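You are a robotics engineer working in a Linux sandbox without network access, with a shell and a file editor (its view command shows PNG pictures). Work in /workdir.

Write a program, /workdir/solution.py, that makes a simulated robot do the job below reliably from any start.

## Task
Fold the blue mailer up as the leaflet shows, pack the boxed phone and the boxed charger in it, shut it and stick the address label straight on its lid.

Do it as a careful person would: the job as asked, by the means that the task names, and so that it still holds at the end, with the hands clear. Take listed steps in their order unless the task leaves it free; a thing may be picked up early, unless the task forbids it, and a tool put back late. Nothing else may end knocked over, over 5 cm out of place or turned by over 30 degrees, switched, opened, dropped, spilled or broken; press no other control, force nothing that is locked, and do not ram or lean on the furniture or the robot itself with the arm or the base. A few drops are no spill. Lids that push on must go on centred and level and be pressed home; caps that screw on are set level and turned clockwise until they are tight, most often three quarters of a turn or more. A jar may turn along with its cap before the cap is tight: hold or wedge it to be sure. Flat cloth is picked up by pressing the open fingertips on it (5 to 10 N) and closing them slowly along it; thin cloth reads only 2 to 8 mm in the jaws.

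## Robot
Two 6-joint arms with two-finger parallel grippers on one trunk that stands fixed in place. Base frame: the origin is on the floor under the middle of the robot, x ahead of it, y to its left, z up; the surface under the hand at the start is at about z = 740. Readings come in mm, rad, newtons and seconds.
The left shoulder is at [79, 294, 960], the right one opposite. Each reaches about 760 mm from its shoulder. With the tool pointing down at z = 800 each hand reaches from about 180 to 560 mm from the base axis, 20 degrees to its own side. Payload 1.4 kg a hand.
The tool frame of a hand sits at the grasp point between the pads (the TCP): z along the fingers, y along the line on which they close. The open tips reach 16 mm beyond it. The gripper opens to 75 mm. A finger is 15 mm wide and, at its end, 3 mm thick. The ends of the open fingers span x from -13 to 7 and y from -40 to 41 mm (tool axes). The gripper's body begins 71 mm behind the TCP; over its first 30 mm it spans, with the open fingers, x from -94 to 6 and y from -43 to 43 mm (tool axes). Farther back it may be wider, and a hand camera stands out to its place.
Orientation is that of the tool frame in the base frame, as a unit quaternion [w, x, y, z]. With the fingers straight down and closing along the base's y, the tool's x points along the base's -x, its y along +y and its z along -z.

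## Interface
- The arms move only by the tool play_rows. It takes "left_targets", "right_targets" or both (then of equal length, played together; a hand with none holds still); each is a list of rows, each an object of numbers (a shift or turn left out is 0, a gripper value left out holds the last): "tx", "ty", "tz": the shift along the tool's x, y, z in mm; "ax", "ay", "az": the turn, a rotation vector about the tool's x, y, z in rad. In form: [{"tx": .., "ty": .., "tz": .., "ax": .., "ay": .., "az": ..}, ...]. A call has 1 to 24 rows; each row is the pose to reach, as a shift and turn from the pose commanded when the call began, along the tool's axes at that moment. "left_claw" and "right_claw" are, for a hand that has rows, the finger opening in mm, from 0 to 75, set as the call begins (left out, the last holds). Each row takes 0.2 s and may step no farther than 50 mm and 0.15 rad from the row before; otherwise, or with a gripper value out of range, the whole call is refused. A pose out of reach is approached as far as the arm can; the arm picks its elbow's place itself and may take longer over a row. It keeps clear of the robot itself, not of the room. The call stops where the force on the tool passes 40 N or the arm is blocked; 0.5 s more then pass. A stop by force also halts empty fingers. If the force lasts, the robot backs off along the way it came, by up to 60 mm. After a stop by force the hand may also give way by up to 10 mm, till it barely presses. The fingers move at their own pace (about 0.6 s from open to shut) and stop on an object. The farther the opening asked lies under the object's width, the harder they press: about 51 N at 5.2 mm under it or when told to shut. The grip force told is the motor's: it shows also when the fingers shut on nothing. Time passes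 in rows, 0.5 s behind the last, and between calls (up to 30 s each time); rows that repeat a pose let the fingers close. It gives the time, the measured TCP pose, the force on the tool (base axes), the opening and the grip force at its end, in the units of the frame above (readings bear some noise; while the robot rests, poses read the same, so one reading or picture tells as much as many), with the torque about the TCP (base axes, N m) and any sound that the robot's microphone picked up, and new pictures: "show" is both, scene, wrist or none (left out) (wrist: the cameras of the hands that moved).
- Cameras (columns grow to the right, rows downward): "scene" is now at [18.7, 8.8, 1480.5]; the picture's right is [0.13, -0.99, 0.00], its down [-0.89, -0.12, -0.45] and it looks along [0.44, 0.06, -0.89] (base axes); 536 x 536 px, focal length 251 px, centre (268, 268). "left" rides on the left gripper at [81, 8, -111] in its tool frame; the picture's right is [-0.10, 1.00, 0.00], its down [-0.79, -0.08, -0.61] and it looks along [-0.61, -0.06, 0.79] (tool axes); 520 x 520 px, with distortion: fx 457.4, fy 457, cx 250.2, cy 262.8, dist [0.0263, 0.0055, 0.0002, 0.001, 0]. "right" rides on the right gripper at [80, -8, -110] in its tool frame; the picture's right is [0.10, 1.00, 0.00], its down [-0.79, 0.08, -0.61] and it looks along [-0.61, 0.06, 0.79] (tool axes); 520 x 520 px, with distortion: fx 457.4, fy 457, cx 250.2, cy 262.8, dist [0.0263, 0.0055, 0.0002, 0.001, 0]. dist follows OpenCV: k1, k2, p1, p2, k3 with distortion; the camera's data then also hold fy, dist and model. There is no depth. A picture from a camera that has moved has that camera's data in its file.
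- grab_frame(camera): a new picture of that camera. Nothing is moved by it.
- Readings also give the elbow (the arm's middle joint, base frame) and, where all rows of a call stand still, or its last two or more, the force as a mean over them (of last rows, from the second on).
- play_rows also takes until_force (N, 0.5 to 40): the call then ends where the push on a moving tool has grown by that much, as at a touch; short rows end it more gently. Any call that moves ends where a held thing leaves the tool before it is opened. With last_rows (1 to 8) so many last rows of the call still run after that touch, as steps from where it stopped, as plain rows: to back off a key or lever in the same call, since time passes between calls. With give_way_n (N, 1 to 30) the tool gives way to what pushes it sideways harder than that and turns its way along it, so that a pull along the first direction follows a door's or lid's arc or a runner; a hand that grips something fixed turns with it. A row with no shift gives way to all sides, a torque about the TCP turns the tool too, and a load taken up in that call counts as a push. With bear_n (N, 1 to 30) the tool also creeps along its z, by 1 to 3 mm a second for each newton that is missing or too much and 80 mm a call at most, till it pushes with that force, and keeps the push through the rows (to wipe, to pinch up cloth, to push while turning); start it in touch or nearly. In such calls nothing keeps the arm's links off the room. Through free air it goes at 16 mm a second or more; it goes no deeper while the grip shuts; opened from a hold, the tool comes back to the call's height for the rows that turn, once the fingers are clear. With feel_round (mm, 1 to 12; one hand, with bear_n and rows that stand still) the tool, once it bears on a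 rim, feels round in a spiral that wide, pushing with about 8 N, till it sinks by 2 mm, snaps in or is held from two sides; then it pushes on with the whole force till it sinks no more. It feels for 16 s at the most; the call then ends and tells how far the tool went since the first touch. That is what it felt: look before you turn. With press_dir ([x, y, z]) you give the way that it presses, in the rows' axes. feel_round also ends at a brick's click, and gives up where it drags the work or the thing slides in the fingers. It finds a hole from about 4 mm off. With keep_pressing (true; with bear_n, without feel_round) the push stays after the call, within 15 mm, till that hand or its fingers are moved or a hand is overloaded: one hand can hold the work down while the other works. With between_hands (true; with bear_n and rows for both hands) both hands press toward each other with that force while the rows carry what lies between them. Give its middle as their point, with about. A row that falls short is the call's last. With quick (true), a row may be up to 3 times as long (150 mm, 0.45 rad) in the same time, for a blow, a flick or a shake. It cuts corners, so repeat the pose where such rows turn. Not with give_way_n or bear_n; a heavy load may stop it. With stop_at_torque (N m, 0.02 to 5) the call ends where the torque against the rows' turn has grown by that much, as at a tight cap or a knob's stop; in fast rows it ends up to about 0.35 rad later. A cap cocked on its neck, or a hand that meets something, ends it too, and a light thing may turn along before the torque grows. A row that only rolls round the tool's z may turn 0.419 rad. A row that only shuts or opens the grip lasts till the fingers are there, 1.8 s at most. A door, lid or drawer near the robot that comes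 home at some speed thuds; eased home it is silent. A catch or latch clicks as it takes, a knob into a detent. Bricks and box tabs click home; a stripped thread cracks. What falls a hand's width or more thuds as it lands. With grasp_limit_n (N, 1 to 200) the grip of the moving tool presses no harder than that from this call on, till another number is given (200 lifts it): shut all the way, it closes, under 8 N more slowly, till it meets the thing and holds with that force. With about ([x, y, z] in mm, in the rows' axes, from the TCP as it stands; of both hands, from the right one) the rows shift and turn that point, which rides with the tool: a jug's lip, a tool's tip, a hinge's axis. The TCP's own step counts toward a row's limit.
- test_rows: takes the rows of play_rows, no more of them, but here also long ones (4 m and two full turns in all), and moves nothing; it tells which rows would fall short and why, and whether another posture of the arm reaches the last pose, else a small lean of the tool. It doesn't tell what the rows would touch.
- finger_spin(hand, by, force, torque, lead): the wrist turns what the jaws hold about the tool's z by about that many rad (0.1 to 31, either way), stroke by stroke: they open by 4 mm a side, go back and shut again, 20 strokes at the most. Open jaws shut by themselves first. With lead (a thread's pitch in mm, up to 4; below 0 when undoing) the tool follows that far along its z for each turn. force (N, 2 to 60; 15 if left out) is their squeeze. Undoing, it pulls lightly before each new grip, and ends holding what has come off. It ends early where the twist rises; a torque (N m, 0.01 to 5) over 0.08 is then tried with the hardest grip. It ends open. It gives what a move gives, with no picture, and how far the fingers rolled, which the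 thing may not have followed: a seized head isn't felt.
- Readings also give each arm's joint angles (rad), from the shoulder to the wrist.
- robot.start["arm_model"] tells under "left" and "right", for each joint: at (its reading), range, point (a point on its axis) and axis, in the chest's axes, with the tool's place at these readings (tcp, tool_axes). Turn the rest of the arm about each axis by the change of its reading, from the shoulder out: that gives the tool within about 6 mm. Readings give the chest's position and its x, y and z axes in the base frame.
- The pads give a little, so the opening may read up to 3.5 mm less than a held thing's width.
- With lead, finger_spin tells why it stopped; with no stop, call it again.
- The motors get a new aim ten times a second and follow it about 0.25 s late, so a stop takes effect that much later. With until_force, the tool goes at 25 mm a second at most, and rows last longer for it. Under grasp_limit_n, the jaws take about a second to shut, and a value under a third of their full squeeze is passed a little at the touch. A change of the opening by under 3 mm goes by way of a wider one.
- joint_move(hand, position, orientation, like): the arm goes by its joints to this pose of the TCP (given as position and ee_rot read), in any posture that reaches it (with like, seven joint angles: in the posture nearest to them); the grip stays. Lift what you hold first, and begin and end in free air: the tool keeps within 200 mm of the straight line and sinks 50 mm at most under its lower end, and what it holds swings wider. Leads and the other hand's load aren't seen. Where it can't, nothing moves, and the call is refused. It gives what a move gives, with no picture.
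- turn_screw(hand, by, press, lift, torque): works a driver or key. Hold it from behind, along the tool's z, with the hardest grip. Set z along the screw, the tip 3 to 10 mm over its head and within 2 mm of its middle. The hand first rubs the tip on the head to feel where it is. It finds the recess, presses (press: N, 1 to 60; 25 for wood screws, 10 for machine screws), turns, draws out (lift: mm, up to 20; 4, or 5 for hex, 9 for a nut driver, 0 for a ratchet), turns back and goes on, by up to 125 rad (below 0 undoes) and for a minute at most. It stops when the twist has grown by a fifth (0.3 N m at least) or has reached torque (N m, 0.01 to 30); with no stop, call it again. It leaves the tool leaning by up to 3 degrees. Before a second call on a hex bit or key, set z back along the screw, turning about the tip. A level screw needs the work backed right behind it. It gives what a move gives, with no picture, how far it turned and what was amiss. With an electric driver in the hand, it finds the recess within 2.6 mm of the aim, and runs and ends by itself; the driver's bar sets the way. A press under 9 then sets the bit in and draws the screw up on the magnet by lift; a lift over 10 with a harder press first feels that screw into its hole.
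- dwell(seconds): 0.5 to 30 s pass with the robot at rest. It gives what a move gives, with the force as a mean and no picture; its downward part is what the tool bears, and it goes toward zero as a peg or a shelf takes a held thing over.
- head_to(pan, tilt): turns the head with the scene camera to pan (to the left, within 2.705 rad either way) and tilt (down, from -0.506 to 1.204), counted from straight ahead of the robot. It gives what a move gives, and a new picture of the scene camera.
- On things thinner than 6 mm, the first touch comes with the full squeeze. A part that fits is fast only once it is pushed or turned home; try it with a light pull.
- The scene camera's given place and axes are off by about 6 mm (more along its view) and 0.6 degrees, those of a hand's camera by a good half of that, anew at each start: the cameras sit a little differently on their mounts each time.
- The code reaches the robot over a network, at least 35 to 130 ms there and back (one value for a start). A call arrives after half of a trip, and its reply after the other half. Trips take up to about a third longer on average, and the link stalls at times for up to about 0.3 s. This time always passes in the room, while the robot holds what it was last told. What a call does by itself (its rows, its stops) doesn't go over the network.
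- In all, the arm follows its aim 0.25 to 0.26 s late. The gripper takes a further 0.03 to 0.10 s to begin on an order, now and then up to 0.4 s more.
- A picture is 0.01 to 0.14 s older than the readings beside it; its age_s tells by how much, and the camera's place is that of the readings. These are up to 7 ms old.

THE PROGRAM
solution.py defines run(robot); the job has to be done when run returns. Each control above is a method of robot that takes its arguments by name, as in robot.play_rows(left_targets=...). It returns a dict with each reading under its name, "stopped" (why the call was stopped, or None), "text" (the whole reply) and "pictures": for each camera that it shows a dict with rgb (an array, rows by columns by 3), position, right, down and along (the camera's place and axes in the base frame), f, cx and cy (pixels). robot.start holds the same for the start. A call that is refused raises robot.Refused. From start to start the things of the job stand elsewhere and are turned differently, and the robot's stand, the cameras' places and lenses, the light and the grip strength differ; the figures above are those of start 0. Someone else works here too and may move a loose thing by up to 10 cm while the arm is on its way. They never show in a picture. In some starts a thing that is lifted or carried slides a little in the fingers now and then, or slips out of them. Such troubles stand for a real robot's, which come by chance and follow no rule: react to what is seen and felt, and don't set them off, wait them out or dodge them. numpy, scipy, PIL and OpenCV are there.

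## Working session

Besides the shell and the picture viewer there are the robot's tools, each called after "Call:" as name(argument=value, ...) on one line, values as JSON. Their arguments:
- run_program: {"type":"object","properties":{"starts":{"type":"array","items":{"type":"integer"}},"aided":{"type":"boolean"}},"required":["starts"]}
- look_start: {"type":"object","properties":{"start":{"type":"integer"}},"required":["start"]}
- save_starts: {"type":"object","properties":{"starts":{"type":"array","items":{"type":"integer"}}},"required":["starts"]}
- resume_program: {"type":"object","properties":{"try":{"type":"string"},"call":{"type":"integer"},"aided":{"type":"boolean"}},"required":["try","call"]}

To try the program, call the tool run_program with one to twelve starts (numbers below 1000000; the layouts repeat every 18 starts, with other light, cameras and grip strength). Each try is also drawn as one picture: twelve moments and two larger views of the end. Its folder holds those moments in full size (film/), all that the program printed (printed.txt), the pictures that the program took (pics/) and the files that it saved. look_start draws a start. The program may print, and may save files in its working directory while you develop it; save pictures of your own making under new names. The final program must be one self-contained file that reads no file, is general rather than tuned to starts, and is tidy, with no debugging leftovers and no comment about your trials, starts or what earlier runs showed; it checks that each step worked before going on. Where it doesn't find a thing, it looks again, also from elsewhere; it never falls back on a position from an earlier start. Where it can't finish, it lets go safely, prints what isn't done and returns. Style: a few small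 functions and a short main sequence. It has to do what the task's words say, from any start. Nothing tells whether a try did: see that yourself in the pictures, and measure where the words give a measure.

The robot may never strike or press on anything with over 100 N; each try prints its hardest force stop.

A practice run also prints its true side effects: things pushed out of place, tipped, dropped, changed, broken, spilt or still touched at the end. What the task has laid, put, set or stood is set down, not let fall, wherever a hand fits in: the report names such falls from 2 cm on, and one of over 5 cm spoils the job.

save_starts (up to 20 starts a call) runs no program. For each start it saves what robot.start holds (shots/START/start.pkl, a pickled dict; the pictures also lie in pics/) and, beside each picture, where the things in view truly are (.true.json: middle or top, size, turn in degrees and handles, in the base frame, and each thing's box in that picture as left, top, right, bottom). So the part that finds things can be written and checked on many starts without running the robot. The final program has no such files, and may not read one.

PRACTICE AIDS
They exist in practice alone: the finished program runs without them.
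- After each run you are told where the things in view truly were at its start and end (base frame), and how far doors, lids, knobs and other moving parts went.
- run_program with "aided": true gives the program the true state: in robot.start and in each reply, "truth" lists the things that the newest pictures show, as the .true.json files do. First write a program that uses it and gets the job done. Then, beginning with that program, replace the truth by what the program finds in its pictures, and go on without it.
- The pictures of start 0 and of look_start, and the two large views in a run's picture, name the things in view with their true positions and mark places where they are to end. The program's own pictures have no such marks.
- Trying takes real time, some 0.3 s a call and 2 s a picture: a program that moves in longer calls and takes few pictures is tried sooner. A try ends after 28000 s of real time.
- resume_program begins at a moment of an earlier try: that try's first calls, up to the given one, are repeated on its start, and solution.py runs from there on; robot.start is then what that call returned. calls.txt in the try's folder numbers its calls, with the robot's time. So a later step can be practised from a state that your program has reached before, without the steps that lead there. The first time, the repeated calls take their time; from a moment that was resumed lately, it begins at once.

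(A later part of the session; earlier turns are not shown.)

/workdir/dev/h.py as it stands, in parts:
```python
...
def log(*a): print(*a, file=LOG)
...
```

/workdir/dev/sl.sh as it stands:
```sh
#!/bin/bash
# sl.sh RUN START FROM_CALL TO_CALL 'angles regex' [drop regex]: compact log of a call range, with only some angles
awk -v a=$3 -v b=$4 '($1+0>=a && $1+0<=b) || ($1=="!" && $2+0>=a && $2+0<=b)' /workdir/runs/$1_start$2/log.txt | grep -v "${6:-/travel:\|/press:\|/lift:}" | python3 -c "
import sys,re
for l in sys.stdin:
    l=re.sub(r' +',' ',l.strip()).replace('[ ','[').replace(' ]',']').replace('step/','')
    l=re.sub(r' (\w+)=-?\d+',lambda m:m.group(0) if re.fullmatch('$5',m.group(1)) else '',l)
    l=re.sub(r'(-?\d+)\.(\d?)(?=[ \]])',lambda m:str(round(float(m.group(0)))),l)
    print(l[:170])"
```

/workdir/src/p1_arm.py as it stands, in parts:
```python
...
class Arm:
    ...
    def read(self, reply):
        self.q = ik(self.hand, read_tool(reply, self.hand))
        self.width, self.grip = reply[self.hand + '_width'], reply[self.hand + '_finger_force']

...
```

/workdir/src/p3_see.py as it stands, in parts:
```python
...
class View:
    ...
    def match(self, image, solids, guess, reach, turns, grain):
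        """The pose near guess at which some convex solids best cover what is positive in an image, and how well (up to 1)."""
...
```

```bash
cd /workdir; python3 - <<'E'
import glob,re,sys
for d in sorted(glob.glob('/workdir/runs/089_start*')+glob.glob('/workdir/runs/090_start*')):
    L=open(d+'/log.txt').read().split('\n'); seen=set(); out=''
    for i,l in enumerate(L):
        m=re.match(r'\s*(\d+) \S*raise_side:(\d+)\s+(\w) ',l)
        if m and m[3] not in seen and 'fold_side:' in L[i+1]:
            h=m[3]; seen.add(h); out=f"{d[-11:].replace('start','')} {h}"; rs=[]
            for x in L[i:i+45]:
                if 'TRACK' in x: break
                if 'click' in x: out+=' CLICK'; break
                mm=re.match(r'\s*(\d+) \S+/(\w+):\d+\s+\w \[.*r(\d+) \|',x)
                if not mm: continue
                A=dict(re.findall(r'(\w+)=(-?\d+)',x)); rs.append(int(mm[3]))
                if mm[2]!='seat_wall': out+=f" | {A.get(h+'o',0)},{A.get(h+'t',0)},{A.get(h+'i',0)}"; last=A
            print(out,'F',last.get('F'),'B',last.get('B'),'rmax',max(rs))
E
```

```text
/089_1 l | 87,17,6 | 90,32,13 | 90,72,20 | 90,76,60 | 89,73,88 | 90,68,112 | 90,53,119 | 90,53,119 | 90,53,119 | 90,38,68 | 51,38,68 F 79 B 81 rmax 25
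089_14 l | 86,20,7 | 90,30,12 | 90,81,14 | 90,87,50 | 90,87,75 CLICK F 83 B 83 rmax 6
089_14 r | 29,17,6 | 90,31,13 | 90,82,12 | 90,88,48 | 90,88,73 CLICK F 83 B 83 rmax 7
/089_3 l | 86,19,6 | 91,30,12 | 90,75,19 | 90,77,60 | 90,76,84 | 90,74,105 | 90,74,105 F 82 B 82 rmax 28
/089_3 r | 31,16,6 | 90,29,12 | 90,78,12 | 90,96,37 | 90,95,65 CLICK F 89 B 85 rmax 29
/089_5 l | 86,18,6 | 90,33,13 | 90,82,14 | 90,87,50 | 89,87,75 CLICK F 83 B 83 rmax 26
/089_5 r | 0,4,0 | 0,4,0 | 0,4,0 | 0,4,0 | 0,4,0 | 0,4,0 | 0,4,0 F 91 B 83 rmax 28
/089_8 l | 86,25,6 | 90,34,11 | 90,83,12 | 90,91,43 | 90,90,71 CLICK F 84 B 84 rmax 7
/089_8 r | 0,0,0 | 0,0,0 | 0,0,0 | 0,0,0 | 0,0,0 | 0,0,0 | 0,0,0 F 91 B 84 rmax 28
090_10 l | 78,32,9 | 90,34,9 | 90,72,17 | 90,75,65 | 89,75,86 | 52,44,66 | 52,44,66 F 82 B 82 rmax 29
090_11 l | 81,29,9 | 90,34,11 | 90,78,14 | 90,84,53 | 90,83,81 CLICK F 83 B 83 rmax 10
090_11 r | 24,68,13 | 68,67,10 | 65,93,12 | 88,42,71 | 92,8,107 | 59,23,66 | 59,23,66 F 90 B 87 rmax 19
090_12 l | 0,9,3 | 0,9,3 | 0,9,3 | 0,9,3 | 0,9,3 | 0,9,3 | 0,9,3 F 81 B 82 rmax 26
090_13 l | 77,37,9 | 90,37,9 | 90,76,13 | 90,81,53 | 90,81,80 | 52,45,67 | 52,45,67 F 82 B 82 rmax 9
090_17 l | 82,27,14 | 90,34,18 | 90,75,20 | 90,86,51 | 90,86,76 CLICK F 83 B 83 rmax 10
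090_17 r | 16,68,12 | 69,66,10 | 56,109,-3 | 11,103,0 | 12,128,-15 | 35,99,-3 | 35,99,-3 F 82 B 82 rmax 29
/090_2 l | 82,26,11 | 90,35,15 | 90,81,16 | 90,87,50 | 90,88,75 CLICK F 83 B 84 rmax 11
/090_2 r | 77,35,10 | 90,34,9 | 90,77,14 | 90,88,45 | 90,88,73 CLICK F 83 B 83 rmax 10
/090_4 l | 78,33,10 | 90,34,10 | 90,77,14 | 90,84,52 | 90,85,76 CLICK F 83 B 84 rmax 9
/090_4 r | 19,37,8 | 90,35,7 | 90,78,12 | 90,87,47 | 90,87,73 CLICK F 83 B 83 rmax 11
/090_7 l | 74,40,8 | 90,38,7 | 90,75,18 | 90,76,61 | 90,76,86 | 56,42,67 | 56,42,67 F 81 B 82 rmax 9
```

```bash
cd /workdir; bash dev/sl.sh 090 11 416 480 'r[oti]' | grep -v TRACK | cut -c1-100 | awk 'NR<=34' | sed 's/fold_side\///'; echo; bash dev/sl.sh 090 4 409 437 'r[oti]' | grep -v TRACK | cut -c1-100| sed 's/fold_side\///'
```

```text
434 start_side:1259 r [-27 -224 8] e[0 -3 -2] w30 g0 r4 | M[384 35 1]
435 start_side:1260 r [-29 -205 6] e[-2 3 2] w31 g4 r9 | M[384 35 1]
436 start_side:1261 r [-38 -187 56] e[-11 14 5] w30 g0 r2 | M[384 35 1]
437 start_side:1266 r [-36 -206 50] e[-10 -4 -1] w30 g0 r4 | M[384 35 1]
440 start_side:1259 r [-26 -221 8] e[1 -1 -2] w30 g0 r5 | M[384 35 1]
441 start_side:1260 r [-27 -203 6] e[0 5 2] w31 g5 r12 | M[384 37 1]
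442 start_side:1261 r [-35 -187 55] e[-8 15 4] w30 g0 r4 | M[384 37 1]
443 start_side:1266 r [-35 -206 49] e[-8 -4 -2] w30 g0 r3 | M[384 37 1]
446 start_side:1259 r [-31 -222 8] e[-4 -2 -2] w30 g0 r8 | M[384 37 1]
447 start_side:1260 r [-30 -203 6] e[-3 6 2] w31 g4 r11 | M[384 38 1]
448 start_side:1261 r [-37 -187 55] e[-10 15 4] w30 g0 r7 | M[384 38 1]
449 start_side:1266 r [-35 -205 51] e[-8 -3 0] w30 g0 r6 | M[384 38 1]
452 start_side:1259 r [-28 -222 8] e[-1 -2 -2] w30 g0 r6 | M[384 38 1]
453 start_side:1260 r [-28 -201 6] e[-2 8 3] w31 g5 r11 | M[384 39 1]
454 start_side:1261 r [-37 -187 55] e[-10 15 4] w30 g0 r7 | M[384 39 1]
455 start_side:1266 r [-38 -206 49] e[-11 -4 -2] w30 g0 r2 | M[384 39 1]
456 recover/let_go:1697 l [-14 46 5] e[2 3 1] w0 g43 r13 | M[384 39 1]
458 let_go/back_off:1690 r [-40 -238 101] e[-4 -2 -1] w40 g0 r3 | M[384 39 1]
476 start_side:1259 r [-26 -223 8] e[1 -3 -2] w30 g0 r7 | M[384 39 1]
477 start_side:1260 r [-28 -204 7] e[-1 5 3] w31 g4 r11 | M[384 41 0]
478 start_side:1261 r [-37 -187 56] e[-10 15 5] w30 g0 r3 | M[384 41 0]
479 start_side:1266 r [-35 -206 49] e[-8 -4 -2] w30 g0 r4 | M[384 41 0]

423 start_side:1259 r [-26 -221 9] e[1 -1 -1] w30 g0 r5 | M[376 25 0]
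424 start_side:1260 r [-22 -205 4] e[5 4 0] w31 g4 r12 | M[376 25 0]
425 start_side:1261 r [-24 -196 53] e[3 6 2] w30 g2 r5 | M[376 25 0] ri=13 rt=14 ro=8
426 start_side:1263 r [-27 -136 103] e[0 9 1] w30 g0 r3 | M[376 25 0] ri=13 rt=10 ro=8
427 start_side:1264 r [-30 -222 31] e[-3 1 -1] w30 g0 r7 | M[376 25 0] ri=-2 rt=10
430 raise_side:1277 r [-17 -234 3] e[-1 1 -1] w0 g43 r4 | M[376 25 0] ri=-2 rt=10
431 raise_side:1278 r [-14 -225 4] e[2 0 0] w0 g44 r10 | M[376 25 0] ri=-2 rt=8
432 raise_side:1279 r [-16 -182 80] e[0 6 1] w0 g44 r8 | M[376 25 0] ri=13 rt=35 ro=19
433 raise_side:1280 r [-14 -88 106] e[2 5 1] w0 g44 r6 | M[376 25 0] ri=8 rt=37 ro=19
434 fold_side:1304 r [-16 -93 96] e[0 6 4] w60 g0 r4 | M[376 25 0] ri=7 rt=35 ro=90
435 fold_side:1305 r [-18 -76 61] e[-2 4 -1] w60 g0 r4 | M[376 25 0] ri=12 rt=78 ro=90
436 fold_side:1306 r [-18 -78 28] e[-2 4 -2] w60 g0 r4 | M[376 25 0] ri=47 rt=87 ro=90
437 fold_side:1307 r [-18 -82 26] e[2 2 0] w24 g1 r4 | M[375 25 0] ri=73 rt=87 ro=90
```

```bash
cd /workdir; ls; wc -l src/*
```

```text
dev
pics
runs
shots
solution.py
src
start0
v
      0 src/__pycache__
    300 src/p1_arm.py
    252 src/p2_world.py
    430 src/p3_see.py
    428 src/p4_fold.py
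    209 src/p5_pack.py
    154 src/p6_main.py
   1773 total
```

```bash
cd /workdir; cat src/p1_arm.py
```

```text
"""Fold a mailer, pack two boxed goods in it, shut it and label it, with two soft-jointed arms.

Lengths are in mm, forces in N, joint angles in rad and all other angles in degrees.
"""
import re
from contextlib import suppress
from functools import partial
from itertools import product

import cv2
import numpy as np
from scipy.sparse.csgraph import shortest_path
from scipy.spatial.distance import cdist
from scipy.spatial.transform import Rotation

TABLE = 740.
SIDE = {'left': 1, 'right': -1}
HAND = {1: 'left', -1: 'right'}
OTHER = {'left': 'right', 'right': 'left'}
X, Y, Z = np.eye(3)
NIL = np.zeros(3)


class Trouble(Exception):
    """A step did not go as it should."""


# ---------------------------------------------------------------- frames

def spin(vector):
    return cv2.Rodrigues(np.array(vector, float))[0]


def turn(axis, degrees):
    return spin(axis * np.radians(degrees))


def frame(R=np.eye(3), p=NIL):
    T = np.eye(4)
    T[:3, :3], T[:3, 3] = R, p
    return T


def inv(T):
    return frame(T[:3, :3].T, -T[:3, :3].T @ T[:3, 3])


def apply(T, points):
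    return np.asarray(points, float) @ T[:3, :3].T + T[:3, 3]


def shift(T, x=0, y=0, z=0):
    return frame(p=[x, y, z]) @ T


def twist(v):
    return frame(spin(v[3:]), v[:3])


def untwist(T):
    return np.r_[T[:3, 3], Rotation.from_matrix(T[:3, :3]).as_rotvec()]


def blend(A, B, t):
    return frame(A[:3, :3] @ spin(untwist(inv(A) @ B)[3:] * t), A[:3, 3] + t * (B[:3, 3] - A[:3, 3]))


def gap(A, B):
    """The distance and the angle (rad) between two frames."""
    return np.linalg.norm(untwist(inv(A) @ B).reshape(2, 3), axis=1)


def on_table(x, y, yaw=0):
    return frame(turn(Z, yaw), [x, y, TABLE])


def heading(T):
    return np.degrees(np.arctan2(T[1, 0], T[0, 0]))


def tilt(yaw, to_x=0, to_y=0):
    """Fingers down with the camera looking toward yaw, then the wrist leant toward +x and toward +y."""
    return turn(X, -to_y) @ turn(Y, to_x) @ turn(Z, yaw) @ np.diag([-1., 1, -1])


def at(point, R, jaw=0):
    """The tool frame that puts the fingertips on a point, or the one tip that stands at jaw along the tool's y."""
    return frame(R, point - R @ [0, jaw, 16])


def fractions(count):
    count = int(np.ceil(count - 1e-6))
    return np.arange(1, count + 1) / count


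def lookup(key, rows):
    """The other columns of a table, where its first column reads key."""
    columns = np.array(rows, float).T
    return [np.interp(key, columns[0], column) for column in columns[1:]]


# ---------------------------------------------------------------- the arms

Q_MIN = np.array([-2.583, -1.535, .4, -1.535, .035, -2.059])
Q_MAX = np.array([3.019, 2.059, 3.054, 1.535, 3.106, 2.059])
Q_MID = np.array([.4, .6, 1.5, 1., 1.57, 0])
FLANGE = np.array([[0., 0, 1], [0, 1, 0], [-1, 0, 0]])
STIFF = np.array([80, 80, 80, 10, 10, 10]) * 1e3        # N mm / rad
DRAG = np.array([6, 16, 11, 7, 3, 8]) * 1e-3            # how far friction makes each joint lag
# The error model: joint zeros, flex under weight, gains, backlash, the arm's mount and the camera's mount.
ERROR_SPREAD = np.r_[.01, .013, .013, .055, .03, .05, 0, .001, .002, .005, .007, .004, np.full(6, .004), np.full(6, .001),
                     2.5, 1.5, 2, .003, .003, .002, 4, 4, 4, .004, .004, .003]
ERROR_MEAN = np.r_[np.zeros(6), 0, .0012, .0007, .01, .009, .0035, 0, 0, 0, 0, -.005, 0, -.0027, np.full(5, -.0007), 0, 0, -1, 0, -.016, np.zeros(7)]
# The readings are made to hold at a home pose, so wrong joint zeros show as this shift of the left arm's mount.
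HOME_SHIFT = np.array([[0, 0, 0, 235, 0, 0], [284, 0, 0, 0, -162, 41], [0, 0, 0, -42, 0, 0]])
# Balls (x, y, z, radius) that fill one finger and the rest of the hand, in the tool frame.
FINGER = np.array([[0, 1, 12, 5], [-2, 2, 2, 7], [-1, 4, -12, 8], [-18, 4, -12, 9], [-3, 6, -30, 10], [-20, 6, -30, 10],
                   [-36, 6, -31, 10], [-8, 11, -53, 15], [-32, 11, -53, 15], [-56, 11, -55, 15]], float)
PALM = np.array([[x, y, -83, 22] for x in (-12, -44, -76) for y in (-28, 0, 28)]
                + [[-45, -47, -80, 16], [-45, 47, -80, 16], [-44, 0, -125, 33], [-44, 0, -168, 36], [88, 8, -121, 24],
                   [0, 0, -124, 9], [18, 2, -124, 9], [36, 4, -124, 9], [54, 6, -124, 9]], float)


def chain(hand, q):
    """Joint points, joint axes and the tool frame at joint angles q."""
    s = SIDE[hand]
    R0 = spin(-s * q[0] * Z)
    R3 = R0 @ spin((q[1] + q[2] + q[3] - np.pi / 2) * Y)
    R4 = R3 @ spin(s * (q[4] - np.pi / 2) * Z)
    R5 = R4 @ spin(-s * q[5] * X)
    points = np.cumsum([[60, 300 * s, 960], R0 @ [20, 0, 0], R0 @ spin(q[1] * Y) @ [0, 0, 264],
                        R0 @ spin((q[1] + q[2] - np.pi / 2) * Y) @ [245, 0, 60], R3 @ [74, 0, 0], NIL], axis=0)
    axes = np.array([-s * Z, R0[:, 1], R0[:, 1], R0[:, 1], s * R3[:, 2], -s * R4[:, 0]])
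    return points, axes, frame(R5 @ FLANGE, points[5] + R5 @ [166.3, 0, -44])


def fk(hand, q):
    return chain(hand, q)[2]


def ik(hand, T):
    """Joint angles for a tool frame; where the arm is too short, its elbow is overstretched."""
    s = SIDE[hand]
    wrist = apply(T, [-44, 0, -166.3]) - [60, 300 * s, 960]
    bearing = np.arctan2(wrist[1], wrist[0])
    M = spin(-bearing * Z) @ T[:3, :3] @ FLANGE.T
    yaw, pitch = np.arcsin(np.clip(M[1, 0], -1, 1)), np.arctan2(-M[0, 0], -M[2, 0]) + np.pi / 2
    N = spin(-yaw * Z) @ spin(-pitch * Y) @ M
    out, up = np.hypot(*wrist[:2]) - 20 - 74 * np.cos(pitch), wrist[2] + 74 * np.sin(pitch)
    fore = np.hypot(245, 60)
    cosine = (out ** 2 + up ** 2 - 264 ** 2 - fore ** 2) / (2 * 264 * fore)
    bend = np.arccos(max(cosine, -1)) if cosine < 1 else 1 - cosine
    shoulder = np.arctan2(out, up) - np.arctan2(fore * np.sin(bend), 264 + fore * np.cos(bend))
    elbow = bend + np.arctan2(60, 245)
    return np.array([-s * bearing, shoulder, elbow, pitch + np.pi / 2 - shoulder - elbow, np.pi / 2 + s * yaw,
                     -s * np.arctan2(N[2, 1], N[1, 1])])


def margin(hand, T):
    """How far the nearest joint is from its limit at this tool frame; below 0 when out of reach."""
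    q = ik(hand, T)
    return min((q - Q_MIN).min(), (Q_MAX - q).min())


def true_tool(hand, q, way, error):
    """Where the tool truly is at motor angles q, which last ran in the directions way."""
    points, axes, T = chain(hand, q)
    weight = np.zeros(6)
    spots = [*(points[1:4] + points[2:5]) / 2, apply(T, [-35, 0, -115])]
    for spot, mass, n in zip(spots, (1.4, 1., .5, .9), (2, 3, 4, 6)):
        lever = spot - points[:n]
        weight[:n] += mass * 9.81e-3 * (axes[:n, 1] * lever[:, 0] - axes[:n, 0] * lever[:, 1])
    bent = q + error[:6] + error[6:12] * weight + error[12:18] * (q - Q_MID) + error[18:24] * way
    return frame(p=points[0] + HOME_SHIFT @ error[:6] * [1, SIDE[hand], 1]) @ twist(error[24:30]) @ frame(p=-points[0]) @ fk(hand, bent)


def read_tool(reply, hand):
    return frame(Rotation.from_quat(np.roll(reply[hand + '_ee_rot'], -1)).as_matrix(), reply[hand + '_position'])


class Arm:
    """One arm: where it truly is (pose), where it shall be (goal), and the pose commanded for that (aim)."""

    def __init__(self, hand, reply):
        self.hand, self.error, self.way, self.load = hand, ERROR_MEAN, np.zeros(6), np.zeros((0, 4))
        self.read(reply)
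        self.rest(read_tool(reply, hand))

    def read(self, reply):
        self.q = ik(self.hand, read_tool(reply, self.hand))
        self.width, self.grip = reply[self.hand + '_width'], reply[self.hand + '_finger_force']

    def rest(self, aim, sure=True):
        self.aim, self.goal_q, self.wrench, self.sure = aim, ik(self.hand, aim), np.zeros(6), sure
        self.goal = true_tool(self.hand, self.goal_q, self.way, self.error)

    @property
    def pose(self):
        return true_tool(self.hand, self.q, self.way, self.error)

    def motors(self, T):
        q = wanted = ik(self.hand, T)
        for _ in range(3):
            q = q + wanted - ik(self.hand, true_tool(self.hand, q, self.way, self.error))
        return q

    def command(self, T, wrench):
        """The aim under which the soft joints hold the tool at T while its fingertips exert the wrench."""
        q = self.motors(T)
        self.way = np.clip(self.way + (q - self.goal_q) / 1.5e-3, -1, 1)
        self.goal, self.goal_q, self.wrench = T, q, wrench
        points, axes, tool = chain(self.hand, q)
        give = (np.cross(axes, apply(tool, 16 * Z) - points) @ wrench[:3] + axes @ wrench[3:]) / STIFF
        give /= max(1, *gap(tool, fk(self.hand, q + give)) / [92, .3])
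        return fk(self.hand, np.clip(q + DRAG * self.way + give, Q_MIN + .02, Q_MAX - .02))

    def mend(self):
        """The aim that takes out what the joints still miss of their goal."""
        miss = self.goal_q - self.q
        back = (miss * self.way < 0) & (np.abs(miss) > 2e-3)
        step = miss * ((miss * self.way > 0) | back) - 1.6 * DRAG * self.way * back
        self.way = np.where(back, -self.way, self.way)
        return fk(self.hand, np.clip(ik(self.hand, self.aim) + np.clip(step, -.04, .04), Q_MIN + .02, Q_MAX - .02))

    def balls(self, q, width):
        """Balls that fill the arm when its joints truly stand at q: fingers first, the upper arm last."""
        points, axes, T = chain(self.hand, q)
        jaw = FINGER + [0, width / 2, 0, 0]
        tool = np.vstack([jaw, jaw * [1, -1, 1, 1], self.load, PALM * [1, SIDE[self.hand], 1, 1]])
        links = np.vstack([points[4] + SIDE[self.hand] * 45 * axes[4], np.linspace(points[3], points[2], 7),
                           np.linspace(points[2], points[1], 6)[1:-1]])
        return np.vstack([np.c_[apply(T, tool[:, :3]), tool[:, 3]], np.c_[links, np.full(len(links), 40)]])

    @property
    def shape(self):
        return self.balls(ik(self.hand, self.pose), self.width)


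class Rig:
    """Both arms on the robot."""

    def __init__(self, robot):
        self.robot, self.heard = robot, ''
        self.arms = {hand: Arm(hand, robot.start) for hand in SIDE}

    def play(self, rows, patient=True, **options):
        """Command rows of poses, for one hand or both, in as many steps and calls as the robot needs.

        The rows go on after one jolt, and after card has slipped from the fingers; any other stop is trouble.
        """
        steps = [{hand: arm.aim for hand, arm in self.arms.items()}]
        for row in rows:
            last = steps[-1]
            parts = fractions(max(max(1, *gap(last[hand], T) / [49, .148]) for hand, T in row.items()))
            steps += [{**last, **{hand: blend(last[hand], T, part) for hand, T in row.items()}} for part in parts]
        for k in range(1, len(steps), 24):
            now = steps[k:k + 24]
            targets = {hand + '_targets': [dict(zip(('tx', 'ty', 'tz', 'ax', 'ay', 'az'), untwist(inv(steps[k - 1][hand]) @ step[hand]).tolist()))
                                           for step in now] for hand in rows[0]}
            reply = self.robot.play_rows(**targets, **options)
            self.heard += reply['text']
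            stop = reply['stopped'] or ''
            reset, short = 'now the measured' in reply['text'], 'out of reach' in reply['text'] and not stop
            for hand, arm in self.arms.items():
                arm.read(reply)
                arm.aim = read_tool(reply, hand) if reset or short and hand in rows[0] else now[-1][hand]
            jolt, slip = 'force' in stop and patient, 'left the tool' in stop and not any(len(arm.load) for arm in self.arms.values())
            if reset and (jolt or slip):
                row = min(len(now), int(re.findall(r'row (\d+)|$', stop)[0] or 1))
                return self.play(steps[k - 1 + row:], patient and not jolt, **options)
            if short or stop:
                for hand in SIDE if reset else rows[0]:
                    self.arms[hand].rest(self.arms[hand].aim, sure=reset)
                raise Trouble(stop or 'an arm could not reach')

    def move(self, paths, step=10, jaws=None, hold=0, settle=0, grip=200):
        """Take one hand, or both in step, through lists of (true tool frame, wrench), by at most step mm a row."""
        arms, rows = [self.arms[hand] for hand in paths], []
        if min(margin(hand, T) for hand, path in paths.items() for T, _ in path) < -.15:
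            raise Trouble('a pose lies beyond the arm')
        for ends in zip(*paths.values()):
            legs = [(arm, arm.goal, arm.wrench, *end) for arm, end in zip(arms, ends)]
            count = max(max(1, *gap(A, B) / [step, min(.13, step / 100)], np.linalg.norm((g - f)[:3]) / 7) for _, A, f, B, g in legs)
            rows += [{arm.hand: arm.command(blend(A, B, t), f + (g - f) * t) for arm, A, f, B, g in legs} for t in fractions(count)]
        options = {} if jaws is None else {'grasp_limit_n': float(grip), **{hand + '_claw': float(jaws) for hand in paths}}
        self.play(rows + rows[-1:] * hold, **options)
        for _ in range(settle):
            self.play([{arm.hand: arm.mend() for arm in arms}])

    def swing(self, hand, T):
        """Go to T by the robot's own joint move, after which the commanded pose is known exactly."""
        arm = self.arms[hand]
        quaternion = np.roll(Rotation.from_matrix(T[:3, :3]).as_quat(), 1)
        before = arm.q
        try:
            arm.read(self.robot.joint_move(hand=hand, position=T[:3, 3].tolist(), orientation=quaternion.tolist()))
        except self.robot.Refused as refusal:
            raise Trouble(refusal)
        arm.way = np.clip(arm.way + (arm.q - before) / 1.5e-3, -1, 1)
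        arm.rest(T)
```

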